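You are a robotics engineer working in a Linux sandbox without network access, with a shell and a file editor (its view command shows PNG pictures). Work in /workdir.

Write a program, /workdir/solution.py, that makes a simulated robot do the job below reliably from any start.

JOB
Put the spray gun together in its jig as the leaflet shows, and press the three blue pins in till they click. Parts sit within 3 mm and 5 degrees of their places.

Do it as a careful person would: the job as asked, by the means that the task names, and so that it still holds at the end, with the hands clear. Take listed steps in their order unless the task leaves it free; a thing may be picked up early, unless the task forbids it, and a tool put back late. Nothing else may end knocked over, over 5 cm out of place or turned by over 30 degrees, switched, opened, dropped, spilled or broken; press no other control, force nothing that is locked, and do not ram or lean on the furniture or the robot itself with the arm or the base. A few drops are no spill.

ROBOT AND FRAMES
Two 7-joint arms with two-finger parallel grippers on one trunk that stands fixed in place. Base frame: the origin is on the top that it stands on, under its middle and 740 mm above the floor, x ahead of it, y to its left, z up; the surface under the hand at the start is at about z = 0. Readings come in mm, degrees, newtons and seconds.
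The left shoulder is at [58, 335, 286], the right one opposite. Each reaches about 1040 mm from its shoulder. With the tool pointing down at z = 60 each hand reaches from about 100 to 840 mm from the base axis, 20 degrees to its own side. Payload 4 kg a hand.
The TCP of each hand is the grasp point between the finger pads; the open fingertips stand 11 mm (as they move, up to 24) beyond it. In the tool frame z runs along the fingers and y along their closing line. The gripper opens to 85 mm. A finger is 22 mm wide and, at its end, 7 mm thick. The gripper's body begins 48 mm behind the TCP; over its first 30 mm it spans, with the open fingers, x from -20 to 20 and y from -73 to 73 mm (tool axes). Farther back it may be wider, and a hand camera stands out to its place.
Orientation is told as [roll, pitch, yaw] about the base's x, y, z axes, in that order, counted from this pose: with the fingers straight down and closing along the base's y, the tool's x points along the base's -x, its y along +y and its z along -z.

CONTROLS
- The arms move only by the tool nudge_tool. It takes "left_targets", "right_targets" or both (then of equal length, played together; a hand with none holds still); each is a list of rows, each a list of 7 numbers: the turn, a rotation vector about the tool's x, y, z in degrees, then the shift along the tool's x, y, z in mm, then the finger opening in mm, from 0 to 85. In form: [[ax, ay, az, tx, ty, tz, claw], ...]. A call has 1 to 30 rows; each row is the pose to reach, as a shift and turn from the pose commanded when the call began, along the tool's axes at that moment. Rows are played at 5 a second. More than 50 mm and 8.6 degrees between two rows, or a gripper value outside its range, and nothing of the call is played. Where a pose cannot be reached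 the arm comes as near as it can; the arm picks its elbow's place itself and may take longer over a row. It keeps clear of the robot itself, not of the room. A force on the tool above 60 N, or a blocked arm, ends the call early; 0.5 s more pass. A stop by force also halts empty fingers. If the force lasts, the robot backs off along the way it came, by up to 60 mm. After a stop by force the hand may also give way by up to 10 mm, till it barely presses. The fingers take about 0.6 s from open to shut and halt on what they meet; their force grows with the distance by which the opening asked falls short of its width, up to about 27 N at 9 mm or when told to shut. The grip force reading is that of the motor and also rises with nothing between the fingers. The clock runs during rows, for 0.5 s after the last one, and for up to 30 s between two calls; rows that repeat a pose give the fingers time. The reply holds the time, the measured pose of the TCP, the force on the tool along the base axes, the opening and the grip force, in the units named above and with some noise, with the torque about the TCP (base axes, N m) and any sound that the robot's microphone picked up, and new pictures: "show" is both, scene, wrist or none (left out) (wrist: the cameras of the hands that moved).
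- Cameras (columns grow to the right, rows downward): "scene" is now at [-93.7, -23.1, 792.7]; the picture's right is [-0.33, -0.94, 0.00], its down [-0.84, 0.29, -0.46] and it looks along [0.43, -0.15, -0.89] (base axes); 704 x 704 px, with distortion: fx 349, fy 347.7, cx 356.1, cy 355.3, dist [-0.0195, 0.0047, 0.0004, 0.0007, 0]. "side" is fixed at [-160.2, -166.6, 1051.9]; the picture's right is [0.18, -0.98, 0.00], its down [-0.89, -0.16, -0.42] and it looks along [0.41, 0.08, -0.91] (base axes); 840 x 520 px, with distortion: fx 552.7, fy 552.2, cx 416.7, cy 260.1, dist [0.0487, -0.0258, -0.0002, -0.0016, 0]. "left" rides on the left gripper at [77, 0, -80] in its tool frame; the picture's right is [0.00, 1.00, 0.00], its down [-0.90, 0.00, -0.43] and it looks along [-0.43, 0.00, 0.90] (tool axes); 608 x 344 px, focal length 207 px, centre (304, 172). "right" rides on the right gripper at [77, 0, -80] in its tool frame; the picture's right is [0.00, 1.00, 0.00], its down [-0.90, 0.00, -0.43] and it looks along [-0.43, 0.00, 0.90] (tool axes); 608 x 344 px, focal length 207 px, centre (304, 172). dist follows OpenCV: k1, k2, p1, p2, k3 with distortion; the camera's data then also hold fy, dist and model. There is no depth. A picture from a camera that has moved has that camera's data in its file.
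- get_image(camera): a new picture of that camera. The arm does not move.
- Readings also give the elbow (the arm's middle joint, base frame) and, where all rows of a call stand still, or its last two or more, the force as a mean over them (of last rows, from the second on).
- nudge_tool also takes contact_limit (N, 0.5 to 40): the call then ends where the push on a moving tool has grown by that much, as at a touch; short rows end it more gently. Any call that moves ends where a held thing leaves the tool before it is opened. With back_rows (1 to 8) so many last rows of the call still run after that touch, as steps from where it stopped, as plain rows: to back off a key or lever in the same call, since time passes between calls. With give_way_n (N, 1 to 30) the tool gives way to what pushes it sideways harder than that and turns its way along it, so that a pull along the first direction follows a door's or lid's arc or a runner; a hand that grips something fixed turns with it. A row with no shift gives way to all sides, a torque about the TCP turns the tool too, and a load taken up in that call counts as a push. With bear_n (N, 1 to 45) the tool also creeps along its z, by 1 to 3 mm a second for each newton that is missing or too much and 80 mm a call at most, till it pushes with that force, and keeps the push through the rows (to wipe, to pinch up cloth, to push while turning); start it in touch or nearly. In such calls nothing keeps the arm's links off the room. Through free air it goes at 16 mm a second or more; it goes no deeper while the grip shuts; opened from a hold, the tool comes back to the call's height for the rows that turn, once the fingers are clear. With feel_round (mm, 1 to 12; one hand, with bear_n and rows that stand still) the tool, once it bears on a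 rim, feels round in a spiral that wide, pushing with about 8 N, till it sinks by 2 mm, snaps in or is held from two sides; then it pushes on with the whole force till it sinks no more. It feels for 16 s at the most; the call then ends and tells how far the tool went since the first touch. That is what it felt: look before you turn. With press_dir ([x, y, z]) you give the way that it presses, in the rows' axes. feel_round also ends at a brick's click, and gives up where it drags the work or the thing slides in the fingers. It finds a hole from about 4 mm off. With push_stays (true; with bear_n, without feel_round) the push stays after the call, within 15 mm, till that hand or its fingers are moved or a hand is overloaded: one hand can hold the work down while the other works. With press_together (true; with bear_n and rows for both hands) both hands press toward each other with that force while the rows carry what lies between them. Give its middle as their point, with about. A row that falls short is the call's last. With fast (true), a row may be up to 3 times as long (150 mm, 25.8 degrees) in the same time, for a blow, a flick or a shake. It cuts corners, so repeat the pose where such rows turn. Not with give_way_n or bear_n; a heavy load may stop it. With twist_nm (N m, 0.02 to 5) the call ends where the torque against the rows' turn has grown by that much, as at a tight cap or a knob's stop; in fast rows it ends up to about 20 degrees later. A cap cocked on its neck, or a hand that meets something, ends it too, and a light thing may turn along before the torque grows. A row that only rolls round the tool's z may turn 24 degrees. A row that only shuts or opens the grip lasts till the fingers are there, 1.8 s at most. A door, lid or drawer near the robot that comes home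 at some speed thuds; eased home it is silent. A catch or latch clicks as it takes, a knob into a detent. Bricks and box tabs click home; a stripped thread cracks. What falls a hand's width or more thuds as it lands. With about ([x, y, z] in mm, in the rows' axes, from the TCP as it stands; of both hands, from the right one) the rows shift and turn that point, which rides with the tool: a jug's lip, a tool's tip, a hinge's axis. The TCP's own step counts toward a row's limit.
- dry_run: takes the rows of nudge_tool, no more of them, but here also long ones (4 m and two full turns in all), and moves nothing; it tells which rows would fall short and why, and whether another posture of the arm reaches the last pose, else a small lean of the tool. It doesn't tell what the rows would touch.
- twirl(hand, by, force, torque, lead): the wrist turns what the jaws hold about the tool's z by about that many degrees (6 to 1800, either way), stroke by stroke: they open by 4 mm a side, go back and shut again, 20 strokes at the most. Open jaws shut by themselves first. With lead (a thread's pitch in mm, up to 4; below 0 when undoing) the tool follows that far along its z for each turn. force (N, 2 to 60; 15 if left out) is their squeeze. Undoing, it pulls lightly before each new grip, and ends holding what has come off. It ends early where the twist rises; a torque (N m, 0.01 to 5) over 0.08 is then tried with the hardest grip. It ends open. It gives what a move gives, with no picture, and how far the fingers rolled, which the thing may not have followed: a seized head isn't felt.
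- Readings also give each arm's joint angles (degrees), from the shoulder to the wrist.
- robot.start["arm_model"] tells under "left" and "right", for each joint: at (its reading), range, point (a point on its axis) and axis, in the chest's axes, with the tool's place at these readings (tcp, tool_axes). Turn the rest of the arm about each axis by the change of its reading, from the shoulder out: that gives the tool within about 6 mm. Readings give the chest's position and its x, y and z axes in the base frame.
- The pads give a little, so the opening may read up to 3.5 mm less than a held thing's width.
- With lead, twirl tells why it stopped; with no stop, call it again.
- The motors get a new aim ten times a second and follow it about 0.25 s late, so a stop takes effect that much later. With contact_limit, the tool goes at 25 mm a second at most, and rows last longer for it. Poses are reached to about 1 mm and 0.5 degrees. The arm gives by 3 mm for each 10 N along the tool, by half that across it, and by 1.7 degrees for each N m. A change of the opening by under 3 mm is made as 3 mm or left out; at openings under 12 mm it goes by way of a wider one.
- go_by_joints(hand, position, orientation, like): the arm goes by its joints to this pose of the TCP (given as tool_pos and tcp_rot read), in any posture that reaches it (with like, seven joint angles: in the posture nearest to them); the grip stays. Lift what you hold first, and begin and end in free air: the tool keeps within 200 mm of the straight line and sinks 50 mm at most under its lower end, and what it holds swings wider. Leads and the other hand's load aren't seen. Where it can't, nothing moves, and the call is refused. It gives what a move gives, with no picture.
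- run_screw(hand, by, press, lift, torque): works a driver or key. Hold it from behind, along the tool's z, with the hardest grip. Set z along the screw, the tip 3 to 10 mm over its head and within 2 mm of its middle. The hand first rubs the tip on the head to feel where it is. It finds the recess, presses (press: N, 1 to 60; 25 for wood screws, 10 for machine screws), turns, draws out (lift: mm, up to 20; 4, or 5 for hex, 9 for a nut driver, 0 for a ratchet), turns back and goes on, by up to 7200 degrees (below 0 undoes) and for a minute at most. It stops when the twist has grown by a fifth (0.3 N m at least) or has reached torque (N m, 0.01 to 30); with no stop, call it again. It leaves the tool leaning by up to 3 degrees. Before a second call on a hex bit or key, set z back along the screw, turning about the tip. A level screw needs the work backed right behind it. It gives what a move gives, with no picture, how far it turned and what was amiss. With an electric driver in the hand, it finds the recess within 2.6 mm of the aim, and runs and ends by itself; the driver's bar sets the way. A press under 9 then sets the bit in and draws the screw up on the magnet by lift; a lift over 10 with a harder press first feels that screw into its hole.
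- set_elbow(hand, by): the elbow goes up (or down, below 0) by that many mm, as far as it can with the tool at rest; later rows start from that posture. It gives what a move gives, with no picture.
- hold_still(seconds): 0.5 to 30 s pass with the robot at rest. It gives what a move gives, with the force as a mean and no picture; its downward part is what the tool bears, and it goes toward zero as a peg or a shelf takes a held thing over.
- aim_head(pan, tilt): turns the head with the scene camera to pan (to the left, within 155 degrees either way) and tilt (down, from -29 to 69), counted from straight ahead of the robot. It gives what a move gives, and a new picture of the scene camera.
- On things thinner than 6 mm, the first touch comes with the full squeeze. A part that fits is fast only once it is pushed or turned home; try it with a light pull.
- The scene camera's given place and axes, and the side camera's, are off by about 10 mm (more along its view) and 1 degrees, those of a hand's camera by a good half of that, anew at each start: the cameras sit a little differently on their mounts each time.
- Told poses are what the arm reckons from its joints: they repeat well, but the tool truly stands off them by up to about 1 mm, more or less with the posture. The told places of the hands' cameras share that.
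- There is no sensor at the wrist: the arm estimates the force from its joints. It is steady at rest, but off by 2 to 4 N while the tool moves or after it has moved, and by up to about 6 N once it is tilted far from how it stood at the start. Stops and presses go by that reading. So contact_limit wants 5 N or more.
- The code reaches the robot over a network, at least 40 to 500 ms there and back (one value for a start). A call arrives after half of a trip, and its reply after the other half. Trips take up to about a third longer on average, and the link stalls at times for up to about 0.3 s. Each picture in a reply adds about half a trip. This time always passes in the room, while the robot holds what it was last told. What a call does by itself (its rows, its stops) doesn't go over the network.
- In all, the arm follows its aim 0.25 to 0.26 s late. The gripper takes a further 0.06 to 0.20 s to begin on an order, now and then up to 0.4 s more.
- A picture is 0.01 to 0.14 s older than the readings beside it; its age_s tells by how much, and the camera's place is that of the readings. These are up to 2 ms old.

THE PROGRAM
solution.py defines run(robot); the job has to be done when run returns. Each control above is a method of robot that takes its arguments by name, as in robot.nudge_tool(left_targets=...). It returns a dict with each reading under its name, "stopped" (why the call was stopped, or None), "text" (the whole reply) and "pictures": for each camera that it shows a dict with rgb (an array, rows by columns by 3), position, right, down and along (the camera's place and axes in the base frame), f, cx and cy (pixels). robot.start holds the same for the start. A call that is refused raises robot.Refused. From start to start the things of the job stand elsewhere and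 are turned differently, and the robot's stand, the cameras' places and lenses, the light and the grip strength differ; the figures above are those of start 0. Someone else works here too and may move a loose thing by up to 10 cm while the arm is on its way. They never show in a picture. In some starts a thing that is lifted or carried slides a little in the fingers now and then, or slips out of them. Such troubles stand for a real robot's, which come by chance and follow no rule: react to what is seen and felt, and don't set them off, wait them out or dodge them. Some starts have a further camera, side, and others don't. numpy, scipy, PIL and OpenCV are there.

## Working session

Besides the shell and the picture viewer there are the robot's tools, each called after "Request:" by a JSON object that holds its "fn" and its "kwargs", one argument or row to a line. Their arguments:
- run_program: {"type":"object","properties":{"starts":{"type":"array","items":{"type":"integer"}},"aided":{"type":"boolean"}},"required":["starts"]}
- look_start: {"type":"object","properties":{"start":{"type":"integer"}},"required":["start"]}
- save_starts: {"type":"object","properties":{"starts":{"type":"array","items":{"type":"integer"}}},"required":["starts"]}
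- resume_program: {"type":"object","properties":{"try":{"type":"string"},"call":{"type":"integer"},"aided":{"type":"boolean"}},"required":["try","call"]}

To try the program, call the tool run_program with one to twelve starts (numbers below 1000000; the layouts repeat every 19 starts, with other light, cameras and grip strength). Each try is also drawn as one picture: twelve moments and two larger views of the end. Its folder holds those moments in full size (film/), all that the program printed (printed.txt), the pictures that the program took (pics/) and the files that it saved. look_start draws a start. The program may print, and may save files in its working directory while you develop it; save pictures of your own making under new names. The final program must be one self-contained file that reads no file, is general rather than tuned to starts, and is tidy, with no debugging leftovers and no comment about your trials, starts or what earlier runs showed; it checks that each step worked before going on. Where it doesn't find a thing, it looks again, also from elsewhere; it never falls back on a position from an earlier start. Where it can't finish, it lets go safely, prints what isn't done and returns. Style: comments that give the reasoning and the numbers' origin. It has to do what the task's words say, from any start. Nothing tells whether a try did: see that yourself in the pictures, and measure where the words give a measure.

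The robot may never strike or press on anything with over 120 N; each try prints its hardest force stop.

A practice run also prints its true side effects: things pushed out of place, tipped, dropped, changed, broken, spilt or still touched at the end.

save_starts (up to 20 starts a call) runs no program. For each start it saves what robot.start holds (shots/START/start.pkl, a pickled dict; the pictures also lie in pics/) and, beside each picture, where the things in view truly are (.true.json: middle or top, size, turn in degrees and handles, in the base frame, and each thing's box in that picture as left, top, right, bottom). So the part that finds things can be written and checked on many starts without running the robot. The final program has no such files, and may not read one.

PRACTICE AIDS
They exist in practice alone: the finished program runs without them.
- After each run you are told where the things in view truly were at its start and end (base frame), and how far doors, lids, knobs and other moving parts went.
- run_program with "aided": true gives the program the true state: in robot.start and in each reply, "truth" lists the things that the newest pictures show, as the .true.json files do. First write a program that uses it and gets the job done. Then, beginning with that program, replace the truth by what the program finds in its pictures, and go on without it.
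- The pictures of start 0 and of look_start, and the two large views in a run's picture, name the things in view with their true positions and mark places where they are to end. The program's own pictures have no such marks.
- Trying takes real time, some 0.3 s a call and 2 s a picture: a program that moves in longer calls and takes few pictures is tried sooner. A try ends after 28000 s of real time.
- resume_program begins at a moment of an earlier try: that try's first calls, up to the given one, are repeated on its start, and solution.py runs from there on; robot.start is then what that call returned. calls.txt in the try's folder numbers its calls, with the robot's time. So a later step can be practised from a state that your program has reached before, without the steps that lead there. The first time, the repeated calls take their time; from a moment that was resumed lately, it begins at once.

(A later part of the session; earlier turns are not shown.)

```bash
cd /workdir && cat src/g_grips.py src/h_station.py
```

```text
# ----------------------------------------------------------------------------
# How each part is held, and where it goes.
# ----------------------------------------------------------------------------


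@dataclasses.dataclass(eq=False)
class Grip:
    pose: np.ndarray  # the tool's, in the part's frame
    width: float  # of the part between the pads
    opening: float  # with which the fingers come down
    cost: float
    rest: int = 0  # in which of its rests the part is put down from this grip

    def points(self):
        """The hand's skin as it comes down, and the fingertips once they have all but closed."""
        closed = hand_points(round(self.width) + 4)
        return np.vstack([hand_points(round(self.opening)), closed[closed[:, 2] > 15]])

    def tool(self, pose):
        """Where the tool goes for a part at this pose: with both fingertips equally high."""
        tool = pose @ self.pose
        turn = -np.degrees(np.arcsin(tool[2, 1])) * unit(np.cross(tool[:3, 1], UP))
        return about(carry(tool, tip_beyond(self.width) * UP), 0, turn) @ tool

    def suits(self, pose):
        """Whether the hand then comes from above, closes about level and stays off the bench."""
        across, closing, along, height = (pose @ self.pose)[2]
        return (abs(closing) < 0.35 and along < -0.3
                and height + tip_beyond(self.width) * along - 11 * abs(across) > -1.5)


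@dataclasses.dataclass(eq=False)
class Part:
    name: str
    shape: Shape
    edges: list  # the shapes that are fitted to pictures
    rests: list  # the poses in which it lies on the level z = 0, the usual one first
    grips: list  # these leave the fingers room in the shell
    ferry: list  # with these the part can only be moved to another spot on the bench
    places: list  # in the jig's frame; more than one where the part is round
    engage: float  # how far above its place it first meets something
    play: float  # how far it may be off to the side and still go down
    snag: float = 2.8  # how far short of its place it may stop: what can hold it up is higher
    drop: float = 0.0  # how far above its place it is let go
    passing: list = ()  # grips of the toppled part, from which the other hand takes it over

    def stands(self, pose):
        """Whether it is a round part, whose axis is x, on its end."""
        return len(self.places) > 1 and abs(pose[2, 0]) > 0.7

    def lying_at(self, spot, rest=0):
        return shifted(self.rests[rest], (spot - carry(self.rests[rest], self.shape.middle)) * [1, 1, 0])


def pinches(x, y, headings, low, width, leans=(0,), cost=0.0, room=7):
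    """Grips with the fingertips' middle at (x, y) and their lowest corner at z = low.

    The camera is toward the heading; the fingers come down with room mm to spare each side.
    """
    back = frame((0, 0, -tip_beyond(width)))
    return [Grip(tool_pose((x, y, low + 11 * abs(np.sin(np.radians(lean)))), heading, lean) @ back,
                 width, width + 2 * room, cost + abs(lean) / 8)
            for heading in headings for lean in leans]


def nips(x, headings, low, width, leans, cost=0.0, room=7, y=0):
    """Leaning grips of a round thing that lies along x, with the pads' lower corners alone.

    What these corners cover at the height of its axis has its middle at (x, y).
    """
    grips = []
    for heading, lean in itertools.product(headings, leans):
        angle = np.radians(abs(lean))
        ahead = (11 * np.cos(angle) + low / np.tan(2 * angle)) * np.sign(lean)
        grips += pinches(*carry(flat(x, y, heading), (ahead, 0, 0))[:2], [heading], low, width, [lean], cost, room)
    return grips


def all_round(shape, low, slack=0.0):
    """Upright grips of a small part that lies along x, from all sides, for a tight spot.

    Square on, they are surest.  The part is wider than its shape by slack.
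    """
    grips = []
    for heading, aside in itertools.product(range(0, 360, 15), (0, 4, -4)):
        along, across, _ = carry(flat(0, 0, -heading), shape.corners).T
        x, y, _ = carry(flat(0, 0, heading), (along.mean() + aside, (across.min() + across.max()) / 2, 0))
        cost = 4 * abs(np.sin(np.radians([heading, 2 * heading]))).sum() + abs(aside) / 4
        grips += pinches(x, y, [heading], low, np.ptp(across) + slack, (0,), cost + 1, 3.5)
    return grips


def lying(height):
    return flat(0, 0, 0, height)


def on_end(height):
    """With x upward."""
    return frame((0, 0, height), (0, -90, 0))


def toppled(shape, heading=None):
    """On the side that faces this heading, with its top toward -x; or else upside down."""
    pose = (frame(turn=(180, 0, 0)) if heading is None
            else frame(turn=(0, -90, 0)) @ flat(0, 0, 180 - heading))
    return shifted(pose, -carry(pose, shape.corners)[:, 2].min() * UP)


def regrasped(grips, pose, rest=0):
    """Grips that were laid out round the part at this pose, in the part's own frame."""
    return [dataclasses.replace(grip, pose=inverse(pose) @ grip.pose, rest=rest) for grip in grips]


def tumbling(rest):
    """Grips across the ends of the catch on this side, for a quarter turn about the pads.

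    Taken by its top it can be stood up; taken by its bottom, brought down from its back.
    The ends are round, with their axes 4 mm up, and the catch is 19 mm thick.  Where there
    is no room for that, it is first taken out by its faces.
    """
    across = carry(CATCH_RESTS[rest], CATCH.corners)[:, 1]
    pose, width = shifted(CATCH_RESTS[rest], (0, -(across.min() + across.max()) / 2, -4.2)), np.ptp(across)
    faces = [grip for y, low in itertools.product((0, 9, -9), (-2, 3))
             for grip in pinches(-9.5, y, [90, 270], low, 19, WIDE[:3], 16 + abs(y) / 3 + low / 2, room=5)]
    return (regrasped(nips(-14.5, [0], -3, width, [60]) + nips(-16.5, [180], -3, width, [-30]), pose)
            + regrasped(nips(-4.5, [180], -3, width, [60]) + faces, pose, rest))


def offering(rest):
    """Grips at either end of the toppled trigger, with the camera turned away from its middle."""
    pose, grips = TRIGGER_RESTS[rest], []
    width = 12 if abs(pose[2, 2]) > 0.5 else 19
    for place, outward in (((-0.3, -100, 9.5), -1), ((-2.2, -21, 9.5), 1)):
        heading = yaw_of(pose @ flat(0, 0, 90 * outward))
        grips += pinches(*carry(pose, place)[:2], [heading], 3, width, (0, 20, -20))
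    return regrasped(grips, pose, rest)


WIDE = (0, 15, -15, 30, -30)
# A part that has fallen may lie on any side of its hull.
CATCH_RESTS = [lying(0)] + [toppled(CATCH, heading) for heading in (15.7, 155.5, 259.5, None)]
TRIGGER_RESTS = [lying(0)] + [toppled(TRIGGER, heading) for heading in (0.1, 182.3, None)]
CATCH_PART = Part(
    "safety catch", CATCH, [CATCH], CATCH_RESTS,
    pinches(-3.55, 20.2, [-80], 10.5, 9, (0, 10, -10), room=5),
    pinches(-3.7, 21, [-80, 100], 5, 9, WIDE, room=5) + pinches(-2.1, 11.7, [10, 190], 4, 38, WIDE, 2, room=5)
    + tumbling(1) + tumbling(2) + tumbling(3),
    [flat(*CATCH_POST, 0, FLOOR)], engage=TOP - FLOOR, play=0.7)
TRIGGER_PART = Part(
    "trigger", TRIGGER, [TRIGGER], TRIGGER_RESTS,
    pinches(-3.2, -30, [84], 4, 12, (0, 15, -15), room=6)
    + pinches(-3.5, -50, [92.3], 4, 12, (0, 15, -15), 2, room=6),
    [grip for x, y, heading, width in ((0, 4, 90, 17), (-2.7, -25, 84, 12), (-3.5, -52, 92.3, 12),
                                       (-2.6, -70, 92.3, 12), (0.9, -105, 97.4, 12))
     for grip in pinches(x, y, [heading, heading + 180], 4, width, WIDE, abs(y + 52) / 20, room=5)],
    [flat(*TRIGGER_POST, 0, FLOOR)], engage=TOP - FLOOR, play=0.7, snag=3.5,
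    passing=offering(1) + offering(2) + offering(3))
SPRING_PART = Part(
    "spring", SPRING, [SPRING], [lying(5.5), on_end(12.5)],
    pinches(0, 0, [0, 180], -2.3, 11, room=4),
    all_round(SPRING, -2.6, 1.7) + nips(0, [0, 180], -2.8, 11, WIDE[1:], room=4)
    + [grip for y in (0, 2.5, -2.5) for grip in nips(0, [90, 270], -2, 25, (40, -40), 4, 3.5, y)]
    + nips(7.5, [0], -3.5, 11, [-30], 8),  # this one lays it down if it stands on end
    [flat(-19.8, 55, yaw, RIM) for yaw in (0, 180)], engage=15, play=0.9, drop=0.8)
VALVE_PART = Part(
    "valve", VALVE, [BRASS], [lying(9.5)],
    pinches(5.1, -44.5, [99.8], -3, 12, room=4),
    pinches(5.1, -44.5, [99.8, -80.2], -7, 12, WIDE) + pinches(9.5, -70, [99.8, -80.2], -7, 12, WIDE, 5),
    [flat(39, 67.3, 0, RIM)], engage=12, play=0.7, drop=0.5)
COVER_PART = Part(
    "cover", COVER, [COVER, LABEL], [lying(0)],
    pinches(53.6, 7.5, [101.8], 2.5, 44.2, (0, 12, -12), room=6),
    pinches(53.6, 7.5, [101.8, -78.2], 2, 44.2, WIDE) + pinches(-5, 59.3, [0, 180], 2, 62, WIDE, 1),
    [flat(0, 0, 0, RIM)], engage=TOP - RIM, play=0.7, snag=2.0)
# A pin is taken by its head from behind, so that a quarter turn about the pads stands it up
# with its shaft free.  It is let go with its tip 10 mm under the cover's top.
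PIN_PARTS = [Part(
    f"pin {number}", PIN, [PIN], [lying(5.75), on_end(0)],
    [dataclasses.replace(grip, cost=cost) for grip, cost in zip(nips(2, [0], -4.5, 11.5, (60, 52)), (0, 2))],
    pinches(4.5, 0, [0, 180], -4, 11.5) + nips(4.5, [0, 180], -4.5, 11.5, WIDE[1:]) + all_round(PIN, -4)
    + nips(24, [0], -4.5, 4.8, [-30], 15),
    [flat(*hole, yaw, TOP + 26.8 - 10) @ frame(turn=(0, 90, 0)) for yaw in range(0, 360, 20)],
    engage=10, play=1.3) for number, hole in enumerate(PIN_HOLES, 1)]
PARTS = [CATCH_PART, TRIGGER_PART, SPRING_PART, VALVE_PART, COVER_PART] + PIN_PARTS


# ----------------------------------------------------------------------------
# The workplace: looking, and what is known of it.
# ----------------------------------------------------------------------------

JIG = Shape([box((-107, 107), (-103, 103), (0, TOP))])
HEAD_AIMS = [(0, 60), (-40, 55), (40, 55), (0, 35)]  # pan, tilt


class Station:
    """The robot, the last reply from it, and what its cameras have shown."""

    def __init__(self, robot):
        self.robot, self.reply = robot, robot.start
        self.gains = {name: colour_gains(robot.start["pictures"][name])
                      for name in ("scene", "left", "right")}
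        self.arms = [Arm(self, "right"), Arm(self, "left")]
        self.bench = Bench()
        self.scene_mount = np.eye(4)
        self.plate = None  # the pose of the jig's plate, which is bolted down
        self.jig = None  # that of the gun's frame on it, as the last picture showed it
        self.fitted = {}  # part: its pose in the jig's frame, for the parts that are in place
        self.slabs = {}  # shape: pose, of the wide low things that are known
        self.overviews = []  # pictures of much of the bench, the newest first
        self.heights = None
        self.parked = set()

    @property
    def case(self):
        return GUN if COVER_PART in self.fitted else SHELL

    def call(self, control, **arguments):
        """Give an order.  A reply leaves out the readings that can't have changed."""
        try:
            self.reply = {**self.reply, "heard": None, **getattr(self.robot, control)(**arguments)}
        except self.robot.Refused as why:
            raise Refusal(f"{control} was refused: {why}") from None
        return self.reply

    def room(self, arm, passing=False):
        """The obstacles for this arm; the other one counts unless it is yet to be parked.

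        A passing hand keeps above the whole jig, and above a loose part wherever that may lie.
        """
        if self.heights is None:
            self.heights = self.bench.heights(self.jig, [*self.slabs.items(), (PLATE, self.jig)])
        heights = np.maximum(self.heights, LOOSE * passing)
        for shape, place in ([(shape, np.eye(4)) for shape in ([JIG] if passing else RELIEF)]
                             + [(part.shape, place) for part, place in self.fitted.items()]):
            heights = np.maximum(heights, PLAN.mask(shape, self.jig @ place) * np.float32(shape.top(place)))
        balls = [other.chain.column if other is arm or self.parked == {arm} else other.chain.body(other.joints)
                 for other in self.arms]
        return Room(heights, np.vstack([KEEP_OFF, *balls]))

    def jig_distance(self, spot):
        """How far outside the jig's plate the spot is."""
        return (np.abs(carry(inverse(self.jig), spot)[:2]) - PLATE.corners.max(0)[:2]).max()

    def take_in(self, view, **how):
        self.bench.take_in(view, **how)
        self.heights = None

    def note_slab(self, shape, pose):
        self.slabs[shape], self.heights = pose, None

    def view(self, arm=None):
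        """A new picture from the arm's camera or else the head's, with the robot masked."""
        name = arm.side if arm else "scene"
        picture = self.call("get_image", camera=name)["pictures"][name]
        # A hand camera's place is reckoned from the tool's, since it is the tool that is aimed.
        pose = (told_pose(picture) @ self.scene_mount if not arm
                else arm.pose @ LENS @ (np.eye(4) if arm.mount is None else arm.mount))
        view = View(picture, pose, self.gains[name])
        balls = np.vstack([STAND] + [other.chain.body(other.joints)[:None if other is not arm else 20]
                                     for other in self.arms])
        view.hidden = view.mask(balls_shape(balls + [0, 0, 0, 5]), np.eye(4))
        if arm:
            view.hidden |= view.mask(fingers(arm.gap), arm.pose, 2)
        return view

    def view_from(self, arm, pose):
        """A picture with the tool in this pose, and the fingers out of the way."""
        arm.travel(pose)
        if arm.opening < 85:
            arm.set_fingers(85)
        return self.view(arm)

    def overview(self, aim=None):
        if aim:
            self.call("aim_head", pan=aim[0], tilt=aim[1])
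        view = self.view()
        self.take_in(view)
        self.overviews.insert(0, view)
        return view

    def survey(self):
        """Find the jig with the head's camera, and map the bench."""
        for least in (0.48, 0.41):
            if any(self.search_jig(self.overview(aim), least) for aim in HEAD_AIMS):
                return
            for arm in self.arms:  # they may hide it: swing them 30 degrees out, over the leaflets
                high, shoulder = shifted(arm.pose, (340 - arm.pose[2, 3]) * UP), arm.chain.shoulder
                bearing = np.angle(complex(*(high[:3, 3] - shoulder)[:2]), deg=True)
                aside = about(shoulder, 0, (np.copysign(30, shoulder[1]) - bearing) * UP) @ high
                arm.nudge((high, 85, 40), (aside, 85, 40))
        raise Mishap("the jig isn't to be seen")

    def search_jig(self, view, least, wanted=lambda spot: True):
        """Look for the dark shell on its white plate; tells whether it scored well enough."""
        for score, pose in search(view, SHELL, np.eye(4), "white", wanted)[:1]:
            if score > least:
                x, _, _ = fit([(view, SHELL, lambda x: pose @ flat(*x), view.hidden)],
                              (8, 8, 4), (14, 10, 7, 4, 2.5, 2))
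                self.jig = pose @ flat(*x)
                return True
        return False

    def see_jig(self, view, hidden=0):
        """Correct the jig's pose by a close picture, so that the arm's own error drops out.

        That error, up to 1 mm, shifts the plate and the shell alike; the shell has another
        1 mm of play.  The plate is fitted first, so that the search for the shell's edges
        can be short: a shadow's edge may lie close by.
        """
        hidden = view.hidden | hidden
        for part, place in self.fitted.items():
            if part is not COVER_PART:
                hidden |= view.mask(part.shape, self.jig @ place, 4)
        plate, covered = self.plate, hidden | view.mask(self.case, self.plate, 2)
        targets = [(view, PLATE, lambda x: plate @ flat(*x[:4]), covered),
                   (view, self.case, lambda x: plate @ flat(*x[:4]) @ flat(*x[4:]), hidden)]
        sigma = (1.5, 1.5, 0.7, 0.7, 0.5, 0.5, 0.3, 0.5)  # x, y, yaw and z of each
        plate = plate @ flat(*fit(targets[:1], sigma[:4], (4, 2.5, 2))[0])
        x, counts, shares = fit(targets, sigma, (2.5, 2, 1.5))
        if np.dot(counts, shares) > max(60, sum(counts) / 2):
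            self.jig = plate @ flat(*x[:4]) @ flat(*x[4:7])

    def park(self, arm):
        """Put the hand high up on its own side, as far out as the room allows."""
        room, outward = self.room(arm), np.sign(arm.chain.shoulder[1])
        options = []
        for bearing, turn in itertools.product(range(-20, 80, 10), (180, 90, -90)):
            spot = carry(flat(*arm.chain.shoulder[:2], outward * bearing), (330, 0, 340))
            pose = tool_pose(spot, outward * bearing + turn)
            options.append((arm.cost(pose, room, arm.skin()) - bearing / 25
                            + apart(pose, arm.pose)[1] / 200, pose))
        arm.travel(min(options, key=lambda option: option[0])[1])
        self.parked.add(arm)

    def use(self, arm):
        """Clear the other arm away, and see that this one's camera is measured."""
        for other in self.arms:
            if other is not arm and other not in self.parked:
                self.park(other)
                if arm.mount is None:
                    self.overview()  # of what that arm has hidden so far
        self.parked.discard(arm)
        if arm.mount is None:
            self.calibrate(arm)
            self.overview()  # of what this one has hidden

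    def lookout(self, arm, spot, distance, room, unlike=(), aside=0):
        """The (cost, pose) from which the arm best looks at the spot, unlike some earlier poses.

        The spot is to show aside mm to the right of the picture's middle.
        """
        options = []
        for yaw, lean, far in itertools.product(range(0, 360, 30), range(-20, 60, 15), (1, 1.35)):
            pose = tool_pose((0, 0, 0), yaw, lean)
            lens = pose @ LENS
            sight = spot - np.outer(np.linspace(70 / distance, far, 12),
                                    lens[:3, :3] @ (aside, 0, distance))
            pose = shifted(pose, sight[-1] - lens[:3, 3])
            alike = sum(max(100 - apart(pose, other)[1], 0) / 12 for other in unlike)
            cost = (abs(lean - 25) / 12 + 5 * (far - 1) + apart(pose, arm.pose)[1] / 120 + alike
                    + 2 * room.rub(sight))
            options.append((cost, pose))
        best = (np.inf, None)
        for cost, pose in sorted(options, key=lambda option: option[0]):
            if cost > best[0]:
                break
            cost += arm.cost(pose, room, hand_points(85))
            if cost < best[0]:
                best = (cost, pose)
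        return best

    def look(self, arm, spot, distance, **how):
        """A picture of the spot from about this distance."""
        _, pose = self.lookout(arm, spot, distance, self.room(arm, passing=True), **how)
        if pose is None:
            raise Mishap("the hand can't get to look there")
        return self.view_from(arm, pose)

    def calibrate(self, arm):
        """Measure how the hand's camera sits on its mount, from four looks at the jig.

        Only one mount makes the jig stand still while the hand turns, tilts and shifts over it.
        """
        told, poses, views = self.jig, [], []
        first = self.plate is None
        for distance, aside in ((260, 0), (200, 90), (190, -90), (200, 0)):
            views.append(self.look(arm, self.jig[:3, 3], distance, unlike=poses, aside=aside))
            poses.append(arm.pose)
            if first and len(views) == 1:
                self.search_jig(views[0], 0.4, lambda spot: self.jig_distance(spot) < 0)
        jig = shifted(self.jig, -self.jig[2, 3] * UP)

        def place(k, shape):
            # The unknowns: the mount, the plate, the shell's play on the plate, and the
            # arm's own error in each posture.
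            def moved(x):
                error = x[12 + 6 * k:18 + 6 * k]
                true = views[k].pose @ frame(x[:3], x[3:6]) @ frame(error[:3], error[3:])
                return (views[k].pose @ inverse(true) @ jig @ flat(*x[6:9])
                        @ flat(*(shape is not PLATE) * x[9:12]))
            return moved

        x, counts, shares = fit([(view, shape, place(k, shape), view.hidden)
                                 for k, view in enumerate(views) for shape in (self.case, PLATE)],
                                [6] * 3 + [0.7] * 3 + [8, 8, 1.5] + [1, 1, 0.5]
                                + ([0.4] * 3 + [0.08] * 3) * 4, (16, 12, 9, 6, 4, 2.5, 2, 2))
        if np.average(shares, weights=counts) < 0.5:
            raise Mishap("the camera can't be measured against the jig")
        arm.mount, self.plate = frame(x[:3], x[3:6]), jig @ flat(*x[6:9])
        self.jig = self.plate @ flat(*x[9:12])
        if first:
            # The head's camera is off by as much as it misplaced the jig.
            seen_from = self.overviews[0].pose
            self.scene_mount = inverse(seen_from) @ shifted(seen_from, (self.jig - told)[:3, 3])
            self.bench = Bench()
            for view in self.overviews:
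                view.pose = view.pose @ self.scene_mount
                self.take_in(view)
        for view in views:
            view.pose = view.pose @ arm.mount
            self.take_in(view, radius=1.3 * view.eye[2])
        self.overviews += views
```

```bash
cd /workdir && cat src/i_find.py
```

```text
# ----------------------------------------------------------------------------
# Finding a part.
# ----------------------------------------------------------------------------

SURE = 0.45  # a true fit has over half of its outline on edges, a false one under a quarter
# How far a fit may stray (x, y, z and the turns about them) for a part that lies flat, for a
# long one that may be propped on something, and for a small one that has fallen.
LEVEL, ASKEW, FALLEN = (4, 4, 0.2, 0.05, 0.05, 6), (4, 4, 5, 4, 4, 6), (4, 4, 3, 12, 12, 8)


def fit_part(part, views, place, sigma):
    """The part's fitted pose, and the share of its outline that lies on edges."""
    targets = []
    for view in views:
        pipes = view.mask(PIPES, place(np.zeros(len(sigma))), 1) if part is VALVE_PART else 0
        targets += [(view, shape, place, view.hidden | pipes) for shape in part.edges]
    x, counts, shares = fit(targets, sigma, (10,) * (part is VALVE_PART) + (7, 5, 3, 2, 2))
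    return place(x), np.dot(counts, shares) / max(sum(counts), 20)


def fit_near(part, views, pose, sigma):
    middle = carry(pose, part.shape.middle)
    return fit_part(part, views, lambda x: about(middle, x[:3], x[3:]) @ pose, sigma)


def fit_stub(view, pose):
    """Fit a pin that stands in a hole by the middle of the blue within 15 pixels of it.

    Returns the pose, and how well the two patches then cover each other.
    """
    shown, level = 1 - view.hidden, carry(pose, STUB.middle)[2]
    for _ in range(4):
        own = view.mask(STUB, pose) * shown
        blob = view.colours[STUB.colour] * view.mask(STUB, pose, 15) * shown
        if min(own.sum(), blob.sum()) < 20:
            return pose, 0.0
        here, there = (view.on_plane(np.argwhere(mask)[:, ::-1], level).mean(0) for mask in (own, blob))
        pose = shifted(pose, there - here)
    own = view.mask(STUB, pose) * shown
    return pose, (own * blob).sum() / np.maximum(own, blob).sum()


def fit_coil(view, pose):
    """Fit a lying spring by the ripple of light that its 6 turns make, 3.75 mm apart.

    Returns the pose, and how much of the light's change along it is that ripple (0 to 1).
    """
    windows, finds = np.lib.stride_tricks.sliding_window_view, []
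    patch = box(np.arange(-18, 18, 0.375), np.arange(-10, 10, 0.5), (0,)).reshape(96, 40, 3)
    for yaw in range(-90, 90, 3):
        turned = pose @ flat(0, 0, yaw)
        axis = turned[:3, 0]
        facing = 4.7 * unit(np.cross(np.cross(axis, view.eye - pose[:3, 3]), axis))  # its lit side
        light = sample(view.rgb, view.project(carry(turned, patch) + facing), cv2.INTER_CUBIC).mean(2)
        ripple = (light - cv2.blur(light, (1, 10))) * np.exp(2j * np.pi * patch[..., 0] / 3.75)
        ripple = windows(abs(windows(ripple, 60, 0).mean(2)), 18, 1).mean(2)  # over 22.5 x 9 mm
        i, j = np.unravel_index(ripple.argmax(), ripple.shape)
        best = np.s_[i:i + 60, j:j + 18]
        finds.append((ripple[i, j], turned @ frame(patch[best].mean((0, 1))),
                      np.sqrt(2) * ripple[i, j] / (light[best].std(0).mean() + 3)))
    return max(finds, key=lambda find: find[0])[1:]


def fit_ring(view, pose):
    """Find a spring on end by its top turn, which is lighter than its bore and what is round it.

    Returns the pose, and the share of the turn of which that is true, to the fourth power:
    the round end of a lever can come to three quarters.
    """
    shifts = box(range(-88, 89), range(-88, 89), (0,))
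    rings = pose[:3, 3] + [lift(circle(0, 0, radius), 12.5) for radius in (4.5, 2.6, 6.4)]
    light = sample(view.rgb.mean(2), view.project(shifts[:, None, None] + rings), cv2.INTER_CUBIC)
    lead = light[:, 0] - np.maximum(light[:, 1] + 10, light[:, 2])
    best = np.minimum(lead, 60).mean(1).argmax()
    return shifted(pose, shifts[best]), (lead[best] > 25).mean() ** 4


def fit_pin(part, views, pose):
    """Fit a lying pin.  It is level, or tipped by 11 degrees onto its point, or propped.

    One picture hardly tells which; one from behind and one from the side do.  The arm errs
    differently in each, so the last one alone then gives the place.
    """
    edge = np.array([9, 0, -5.75])  # of the head; it tips about this

    def tipped(tilt):
        return lambda x: (frame(carry(pose, edge) + x[:3], (yaw_of(pose) + x[3]) * UP)
                          @ frame(turn=(0, tilt + x[4], 0)) @ frame(-edge))

    if len(views) == 1:
        return fit_part(part, views, tipped(5.5), (4, 4, 0.2, 6, 3))
    seen, share = fit_part(part, views, tipped(5.5), (4, 4, 0.7, 6, 8))
    tilt = -np.degrees(np.arcsin(seen[2, 0]))
    if not -7 < tilt < 18:
        return seen, share
    return fit_part(part, views[-1:], tipped(11 * (tilt > 5.5)), (4, 4, 0.2, 6, 0.5))


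def brass_poses(view):
    """Poses of the valve that put its block and its two nozzles on three blobs of brass.

    These also find it where it lies askew across the jig, whose white passes for steel.
    """
    marks = np.array([(0, 0, 5)] + [carry(flat(*end), (9.7, 0, 0)) for end in TUBES])
    _, _, stats, centres = cv2.connectedComponentsWithStats(np.uint8(view.colours["yellow"]))
    for pixels in itertools.permutations(centres[1:][stats[1:, 4] > 40], 3):
        spots = view.on_plane(pixels, RIM)
        if (np.abs(cdist(spots, spots) - cdist(marks, marks)).max() < 30
                and np.cross(*(spots[1:] - spots[0]))[2] > 0):
            start = flat(*spots[0, :2], np.angle(complex(*(spots[0] - spots[1])[:2]), deg=True), RIM)

            def misses(x):
                seen = view.project(carry(start @ frame(x[:3], x[3:]), marks))
                return np.r_[(seen - pixels).ravel(), x / (30, 30, 10, 6, 6, 20)]

            best = optimize.least_squares(misses, np.zeros(6))
            if best.cost < 12:  # five standard deviations
                yield start @ frame(best.x[:3], best.x[3:])


class Finder:
    """Searches the pictures for parts, and takes more pictures where it has to."""

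    def __init__(self, station):
        self.station = station
        self.proof = None  # the picture in which a part was last spotted

    def ground(self, spot):
        """The height of what a small thing at this spot would lie on."""
        def within(corners, pose):
            local = carry(inverse(pose), spot)[:2]
            return cv2.pointPolygonTest(np.float32(corners[:, :2]), local.tolist(), False) >= 0

        station = self.station
        if station.case is SHELL and any(PLAN.mask(part.shape, station.jig @ place)[cells(spot)]
                                         for part, place in station.fitted.items()):
            return LEVER
        if within(OUTLINE, station.jig) and not within(WINDOW, station.jig):
            return TOP if station.case is GUN else 14.5 if within(POCKET, station.jig) else FLOOR
        for shape, pose in [(PLATE, station.jig), *station.slabs.items()]:
            if within(cv2.convexHull(np.float32(shape.corners[:, :2]))[:, 0], pose):
                return shape.top(np.eye(4))
        return 0

    def locate(self, part, views, pose):
        """The pose of a part that rests at about this one, and how well it fits the pictures."""
        view = views[-1]
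        if part is SPRING_PART:  # only the first picture is sure to be from straight above
            return fit_ring(views[0], pose) if part.stands(pose) else fit_coil(view, pose)
        if part.shape is PIN and not part.stands(pose):
            return fit_pin(part, views, pose)
        level = fit_near(part, [view], pose, LEVEL)
        if part.shape.size < 100 and not (part is CATCH_PART
                                          and any(map(self.ground, carry(pose, CATCH.corners[::3])))):
            return level  # there is nothing to prop it up, or its tilt wouldn't show
        # One picture leaves the height open, so a second is searched along its line of sight.
        ray = unit(carry(pose, part.shape.middle) - views[0].eye)
        askew, share = max((fit_near(part, views, shifted(pose, far * ray), FALLEN if part is CATCH_PART else ASKEW)
                            for far in (0, -12, 12)[:2 * len(views) - 1]), key=lambda find: find[1])
        # A wide thing that isn't on the bench itself is likely to be propped on something.
        propped = part.shape.size > 150 and pose[2, 3] > part.rests[0][2, 3] + 2
        if share < level[1] + (-0.05 if propped else 0.12):
            return level
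        return fit_near(part, [view], askew, LEVEL)  # the arm errs differently in each picture

    def sightings(self, part, views):
        """Rough poses of the part on the bench, the likeliest first.

        The spring is a mere speck from afar, so the block that it is kept on stands for it.
        """
        shape, rest = (BLOCK, np.eye(4)) if part is SPRING_PART else (part.shape, part.rests[0])
        finds = [find for view in views for find in search(view, shape, rest)]
        for score, pose in sorted(finds, key=lambda find: -find[0])[:4]:
            if score > 0.33 and self.station.jig_distance(carry(pose, shape.middle)) > 0:
                if shape is BLOCK:
                    self.station.note_slab(BLOCK, pose)
                    pose = pose @ lying(20) @ part.rests[0]
                yield pose

    def forget(self, part, pose):
        """The old pictures no longer count where the part would be at this pose."""
        for view in self.station.overviews:
            margin = 2 + int(12 * view.f[0] / np.linalg.norm(view.eye - pose[:3, 3]))  # 12 mm
            view.hidden |= view.mask(part.shape, pose, margin)

    def spot(self, part, view, near, radius):
        """The part's pose in a close picture, or None if it isn't within radius of near."""
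        station, long = self.station, part.shape.size > 100
        pins = [(station.jig @ place)[:3, 3] for done, place in station.fitted.items() if done.shape is PIN]

        def close(spot):
            return (np.linalg.norm((spot - near)[:2]) < radius + part.shape.size / 2
                    and all(np.linalg.norm((spot - pin)[:2]) > 14 for pin in pins))

        def bears(level, spot):
            """A long part lies on the bench or across the jig, a small one on what is under it."""
            if long:
                return level == 0 or (level in (FLOOR, RIM, TOP)
                                      and station.jig_distance(spot) < part.shape.size / 3)
            return level == self.ground(spot)

        if part is SPRING_PART:
            for score, pose in search(view, BLOCK, np.eye(4), None, close)[:1]:
                if score > 0.5:
                    station.note_slab(BLOCK, pose)
        finds = []
        for rest, level in itertools.product(part.rests, (0, 6, FLOOR, 14.5, RIM, LEVER, TOP)):
            def wanted(spot):
                return close(spot) and bears(level, spot)

            if part is SPRING_PART and part.stands(rest):
                rough = [fit_ring(view, flat(*near[:2], 0, level) @ rest)[::-1]]
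            else:  # a pin on its head is a mere dot from above: it counts only on the open bench
                backdrop = "bench" if part.stands(rest) else None
                rough = search(view, part.shape, lying(level) @ rest, backdrop, wanted)[:3]
            for score, pose in rough:
                middle = carry(pose, part.shape.middle)
                # The leaflet shows the parts too, but with no bench round them.
                real = level or view.colours["bench"][view.mask(part.shape, pose, 12) > 0].sum() > 100
                if score > 0.3 and wanted(middle) and real:
                    pose, share = self.locate(part, [view], pose)
                    if share > SURE:
                        doubt = (np.linalg.norm(middle - near) + level * long) / 200
                        doubt += 0.15 * (rest is not part.rests[0])
                        finds.append((score + share - doubt, pose))
        on_post = station.jig @ part.places[0]
        if part in (CATCH_PART, TRIGGER_PART) and close(on_post[:3, 3]):  # the post spoils its image
            fits = [fit_near(part, [view], on_post @ flat(0, 0, turn), LEVEL) for turn in (0, -20, 20)]
            finds += [(2 * share, pose) for pose, share in fits if share > 0.7]
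        if part is VALVE_PART and not finds:
            fits = [fit_near(part, [view], pose, ASKEW) for pose in brass_poses(view)]
            finds = [(share, pose) for pose, share in fits if share > SURE]
        if not finds:
            return None
        pose, self.proof = max(finds, key=lambda find: find[0])[1], view
        station.take_in(view, radius=1.2 * view.eye[2], without=view.mask(part.shape, pose, 3))
        return pose

    def guesses(self, part, last):
        """Poses near which the part may be, in the order in which they are worth a look."""
        station = self.station
        if last is not None:
            yield last
        yield from self.sightings(part, station.overviews)
        for arm in station.arms:
            if arm not in station.parked:
                station.park(arm)
        for aim in HEAD_AIMS[:3]:
            yield from self.sightings(part, [station.overview(aim)])
        yield part.lying_at(station.jig[:3, 3])
        # At last the hands look over the bench, from the jig outward; the kit is laid out near it.
        spots = box(np.arange(50, 900, 190), np.arange(-700, 701, 200), (0,))
        for spot in sorted(spots, key=station.jig_distance):
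            if station.jig_distance(spot) < 420 and distance_to(station.bench.bare)[cells(spot)] < 120:
                yield part.lying_at(spot)
```

```bash
cd /workdir && sed -n 1,300p src/j_job.py
```

```text
# ----------------------------------------------------------------------------
# The job.
# ----------------------------------------------------------------------------

TOUCH = 8  # N; the force reading itself strays by up to 4 N on the move
CARRY = TOP + 14  # the height of a load's underside on its way
HOME = TOP + 4.4  # the top of a pin's head once it has clicked
TRIES, DRAGS = 10, 6  # for each part
FREE, GRAZING = 1.5, 5  # rubs: a corner of a finger in the map's spare cell, and an edge of it
# Where a part that doesn't go down is tried next, in steps of twice its play: along the
# pads, where it can slide unseen, and across them.
PROBES = np.array([(0, 0), (1, 0), (-1, 0), (0, 1), (0, -1), (2, 0), (-2, 0)])

# A way to take a part that lies at pose; with no place, it only gets to a better spot.
Way = collections.namedtuple("Way", "cost arm grip place pose")


def hover(tool):
    """The pose from which the hand looks before it grips: 45 mm up, and back if it leans."""
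    return shifted(tool, 27 * UP - 18 * tool[:3, 2])


class Job:
    def __init__(self, station):
        self.station, self.finder = station, Finder(station)
        self.arm = station.arms[0]
        self.grip = None  # the one in use
        self.last = {}  # part: where it was last known to be
        self.attempt = None  # the arm and the tool's pose that it is working toward
        self.setbacks = []  # the attempts that have failed
        self.misses = collections.Counter()  # part: how often it didn't go down
        self.drags = collections.Counter()  # part: how often it was dragged

    # Choosing.

    def take_over(self, arm):
        self.arm = arm
        self.station.use(arm)

    def rooms(self):
        return {arm: self.station.room(arm) for arm in self.station.arms}

    def over_jig(self, part, pose):
        return self.station.jig_distance(carry(pose, part.shape.middle)) < 0

    def distaste(self, arm, tool):
        """A cost for what is like a failed attempt: the same place for the fingers, or for the arm."""
        cost = 0
        for other, failed in self.setbacks:
            distance, angle = apart(tool, failed)
            cost += max(1 - distance / 40, 0) * (3 * (tool[:3, 1] @ failed[:3, 1]) ** 2
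                                                 + 6 * (arm is other) * max(1 - angle / 45, 0))
        return cost

    def grip_cost(self, arm, pose, grip, room, above=0):
        """How bad it is to grip, or to let go of, a part at this pose."""
        if not grip.suits(pose):
            return np.inf
        tool = grip.tool(pose)
        cost = arm.cost(tool, room, grip.points, above)
        if cost < np.inf:
            cost += 0.8 * arm.cost(hover(tool), room, SWEEP, above) + self.distaste(arm, tool)
        return cost

    def ways_in(self, part, rooms):
        """Each arm and grip with which the part can be put in, with the best place for it."""
        ways = []
        for arm, grip in itertools.product(rooms, part.grips):
            costs = [self.grip_cost(arm, self.station.jig @ place, grip, rooms[arm], TOP + 9)
                     for place in part.places]
            if min(costs) < np.inf:
                ways.append(Way(min(costs) + grip.cost, arm, grip, part.places[np.argmin(costs)], None))
        if not ways:
            raise Mishap(f"no arm reaches the place of the {part.name}")
        return ways

    def options(self, part, pose, above=0):
        """The ways to pick the part up, the best first; what is below above isn't minded."""
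        rooms = self.rooms()
        ways = self.ways_in(part, rooms)
        detour = 13 + min(way.cost for way in ways)
        if part is COVER_PART and self.over_jig(part, pose):
            ways = []  # it has to come off first, for a look at what it hides
        ways += [Way(detour + grip.cost, arm, grip, None, None)
                 for arm in rooms for grip in (*part.ferry, *part.passing)]
        # What stands on end can be taken from any side.
        poses = [pose @ frame(turn=(turn, 0, 0)) for turn in range(0, 360, 30 if part.stands(pose) else 360)]
        change = {arm: 3 * (arm is not self.arm) + 2 * (arm.mount is None) for arm in rooms}
        return sorted((way._replace(pose=pose, cost=way.cost + change[way.arm] + self.grip_cost(
            way.arm, pose, way.grip, rooms[way.arm], above)) for way in ways for pose in poses),
            key=lambda way: way.cost)

    def stage(self, part):
        """A free spot on the bench where the load can be put for an easy pick."""
        station, rooms, carrier, grip = self.station, self.rooms(), self.arm, self.grip
        pose = carrier.pose @ carrier.load[1]
        ways = self.ways_in(part, rooms) if grip.rest == 0 else [
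            Way(0, carrier, other, None, None) for other in (*part.ferry, *part.passing)
            if other.rest == 0 or other in part.passing]
        free = distance_to(~station.bench.bare | (rooms[carrier].close > 0))
        spots = GRID[::20, ::20][free[::20, ::20] > 25]
        spots = spots[spots[:, 0] > 110]  # beside the stand the arms are cramped
        goal = (carry(pose, part.shape.middle) + station.jig[:3, 3]) / 2
        appeal = np.minimum(free[cells(spots)], 90) / 8 - np.linalg.norm(spots - goal, axis=1) / 40
        best, count = (np.inf, None), 0
        for spot, yaw in itertools.product(spots[np.argsort(-appeal)], range(0, 360, 30)):
            target = flat(*spot[:2], yaw) @ part.lying_at(0, grip.rest)
            if free[cells(carry(target, part.shape.corners))].min() < 20:
                continue
            count += 1
            if count > 500 or (count > 100 and best[0] < 6):
                break
            cost = self.grip_cost(carrier, target, grip, rooms[carrier]) + apart(pose, target)[1] / 200
            if cost < best[0]:
                cost += min(way.cost + 3 * (way.arm is not carrier)
                            + self.grip_cost(way.arm, target, way.grip, rooms[way.arm]) for way in ways)
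                if cost < best[0]:
                    best = cost, target
        if best[1] is None:
            raise Mishap(f"there is no free spot for the {part.name}")
        return best[1]

    # Looking and taking.

    def look_at(self, shape, pose, first):
        """A picture from above that the shape fills well; by the arm first, if that can."""
        station, spot, distance = self.station, carry(pose, shape.middle), 150 + shape.size / 2
        for arm in sorted(station.arms, key=lambda arm: arm is not first):
            if station.lookout(arm, spot, distance, station.room(arm, passing=True))[1] is not None:
                self.take_over(arm)
                return station.look(arm, spot, distance)
        raise Mishap("no hand can get to look there")

    def find(self, part):
        """The part's pose, from a close look."""
        station, tried = self.station, []
        for guess in self.finder.guesses(part, self.last.get(part)):
            spot = carry(guess, part.shape.middle)
            if any(np.linalg.norm((spot - other)[:2]) < 50 for other in tried):
                continue
            tried.append(spot)
            way = self.options(part, guess, 120)[0]
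            try:
                view = self.look_at(part.shape, guess, way.arm if way.cost < np.inf else self.arm)
            except Mishap:
                continue
            self.finder.forget(part, guess)
            pose = self.finder.spot(part, view, spot, 140)
            if pose is not None:
                self.last[part] = pose
                return pose
            station.take_in(view, radius=1.2 * view.eye[2])
        raise Missing(f"the {part.name} isn't to be seen")

    def sight(self, part, pose):
        """The part's pose from just above it; a pin that is to go in is also seen from the side."""
        arm, station = self.arm, self.station
        self.attempt = arm, self.grip.tool(pose)
        stops, views = [hover(self.attempt[1])], [self.finder.proof] * (part.shape is not PIN)
        if part.shape is PIN and self.grip in part.grips:
            room = station.room(arm, passing=True)
            sides = [stops[0] @ frame(way) for way in box((0,), (110, -110), (-20, -55))]
            costs = [arm.cost(side, room, hand_points(85)) for side in sides]
            if min(costs) < 10:
                stops.insert(0, sides[np.argmin(costs)])
        views += [station.view_from(arm, stop) for stop in stops]
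        seen, share = self.finder.locate(part, views, pose)
        if share < SURE:
            raise Mishap(f"the {part.name} isn't where it was")
        self.last[part] = seen
        return seen

    def grasp(self, part, arm, grip, pose, doubt=0):
        """Shut the fingers on the part, which is at this pose; its width is unsure by doubt."""
        arm.set_fingers(0)
        if arm.gap < 2 or abs(arm.gap + 1 - grip.width) > 3 + doubt:  # the pads give by up to 3.5 mm
            raise Mishap(f"the fingers didn't close on the {part.name}")
        # The closing fingers centre the part, and turn it till it lies along the pads.
        tips = frame(tip_beyond(grip.width) * UP)
        miss = inverse(arm.pose @ tips) @ pose @ grip.pose @ tips
        miss = frame(miss[:3, 3] * [1, 0, 1], turn_of(miss) * [0, 1, 0])
        arm.load = part.shape, tips @ miss @ inverse(grip.pose @ tips)

    def pick(self, part, pose):
        """Come down on the part from just above, grip it and lift it."""
        arm, grip = self.arm, self.grip
        tool = grip.tool(pose)
        arm.nudge((hover(tool), 85, 10), (hover(tool), grip.opening, 1),
                  (shifted(tool, 22 * UP), grip.opening, 5), (tool, grip.opening, 3), contact_limit=TOUCH)
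        for _ in range(2):
            if 2 < apart(arm.pose, tool)[0] < 8:  # the hand backs off from a graze on the bench
                arm.aim = arm.pose
                arm.nudge((shifted(tool, UP), grip.opening, 1.5), contact_limit=TOUCH)
        if apart(arm.pose, tool)[0] > 2.5:
            raise Mishap(f"the fingers don't get down to the {part.name}")
        self.grasp(part, arm, grip, pose)
        self.finder.forget(part, pose)
        self.lift(part)

    def drag(self, part, pose):
        """Move a small round part to where it is less hemmed in, under the shut fingertips.

        It slides along with them lengthwise; sideways it rolls, at half their pace.  Tells
        whether there was room for that.
        """
        station, rooms, options = self.station, self.rooms(), []
        pose = flat(*pose[:2, 3], yaw_of(pose), pose[2, 3])
        middle, room = part.shape.middle - 2 * UP, rooms[self.arm]
        belly, around = (middle + box(*sides, (0,)) for sides in (
            ((-9, 0, 9), (-2, 2)), (range(-16, 17, 4), range(-18, 19, 4))))

        def crowding(move):
            way = np.linspace(0, 1, 5)[:, None, None] * move
            blocked = room.rub(carry(pose, belly + way))
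            return room.rub(carry(pose, around + move)) + 10 * (blocked.max() - blocked[0]) + abs(move).sum() / 30

        moves = [move for move in box((0, 14, -14, 28, -28), (0, 6, -6), (0,)) if move.any()]
        crown = part.shape.pieces[0].mean(0) + 4 * UP  # a little under the top
        for move, arm, yaw, aside in itertools.product(sorted(moves, key=crowding)[:3], rooms,
                                                       range(0, 360, 45), (0, 4, -4)):
            start, end = (pose @ tool_pose(crown + (0, aside, 0) + way, yaw) @ frame(-tip_beyond(0) * UP)
                          for way in (0, move * (1, 2, 0)))
            if all(rooms[arm].rub(carry(tool, hand_points(0))) < GRAZING for tool in (start, end)):
                cost = sum(arm.cost(tool, rooms[arm], hand_points(0)) for tool in (start, end))
                cost += crowding(move) + 3 * (arm is not self.arm) + self.distaste(arm, end)
                options.append((cost, arm, start, end, pose @ frame(move)))
        cost, *best = min(options, key=lambda option: option[0], default=[np.inf])
        if cost == np.inf:
            return False
        arm, start, end, moved = best
        self.take_over(arm)
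        self.drags[part] += 1
        self.setbacks.append((arm, end))  # if it is needed again, it hasn't helped
        arm.travel(shifted(start, 42 * UP))
        arm.set_fingers(0)
        arm.nudge((shifted(start, 16 * UP), 0, 6), (shifted(start, -3 * UP), 0, 1.5), contact_limit=TOUCH)
        arm.nudge((shifted(arm.aim, (end - start)[:3, 3]), 0, 2), bear_n=6)
        arm.nudge((shifted(arm.aim, 6 * UP), 0, 2), (hover(arm.aim), 0, 12), (hover(arm.aim), 85, 1))
        self.last[part] = moved
        return True

    def lift(self, part):
        arm = self.arm
        rise = CARRY - carry(arm.pose, arm.skin())[:, 2].min()
        arm.nudge((shifted(arm.aim, 6 * UP), 0, 3), (shifted(arm.aim, max(rise, 7) * UP), 0, 12))
        self.check_hold(part)

    def holds(self):
        return self.arm.load is not None and self.arm.gap > 2

    def check_hold(self, part):
        if not self.holds():
            raise Mishap(f"the {part.name} slipped out of the fingers")

    def see_load(self, part, view):
        """Measure how the part sits in the fingers.

        It can slide and turn only along the pads, and the valve can roll on its pipe.
        """
        arm = self.arm
        tool, held, pinch = arm.pose, arm.load[1], (tip_beyond(arm.gap) - 4) * UP
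        sigma = (0.4, 0.1, 0.5, 2, 1.2, 0.3) if part is VALVE_PART else (1, 0.1, 0.7, 0.3, 3, 0.5)
        pose, share = fit_part(part, [view], lambda x: tool @ about(pinch, x[:3], x[3:]) @ held, sigma)
        if share > SURE:
            arm.load = part.shape, inverse(tool) @ pose

    def hand_over(self, part, taker):
        """Stand the toppled trigger up: it is rolled half way, and the other hand takes it on."""
        station, giver = self.station, self.arm
        rooms = {arm: station.room(arm, passing=True) for arm in station.arms}
        rooms[taker].balls = rooms[taker].balls[:len(KEEP_OFF)]  # the giver will be elsewhere
        # The grips have to be 65 mm apart, with the cameras outward.
        ahead = (self.grip.pose[1, 3] < -60) * 2 - 1
        grips = [grip for grip in part.ferry if (grip.pose[1, 3] - self.grip.pose[1, 3]) * ahead > 65
                 and grip.pose[1, 0] * ahead > 0.9]

        back, held = frame(-60 * UP), giver.load[1]

        def cost_of(arm, tool, room, points):
            """Each hand has to be able to stand there, and to back away."""
            return arm.cost(tool, room, points) + arm.cost(tool @ back, room, hand_points(30))

        def best_grip(pose, room):
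            costs = [grip.cost + cost_of(taker, pose @ grip.pose, room, hand_points(30)) for grip in grips]
            return min(costs), grips[np.argmin(costs)]

        offers = []
        for spot, yaw, roll in itertools.product(box(range(250, 600, 100), (-120, 0, 120), (85, 130, 180)),
                                                 range(0, 360, 45), (45, -45, 90, -90)):
            pose = frame(spot, yaw * UP) @ frame(turn=(0, roll, 0)) @ frame(-part.shape.middle)
            if max((pose @ inverse(held))[2, 2], -pose[2, 2]) < 0.1:  # no tool points up
                offers.append((cost_of(giver, pose @ inverse(held), rooms[giver], giver.skin())
                               + spot[2] / 25 + 5 * (station.jig_distance(spot) < 60), pose))
        offers = sorted(offers, key=lambda offer: offer[0])[:60]
        _, pose = min(offers, key=lambda offer: offer[0] + best_grip(offer[1], rooms[taker])[0])
        giver.travel(pose @ inverse(held))
        self.see_load(part, station.view(giver))
        station.parked.discard(taker)
```

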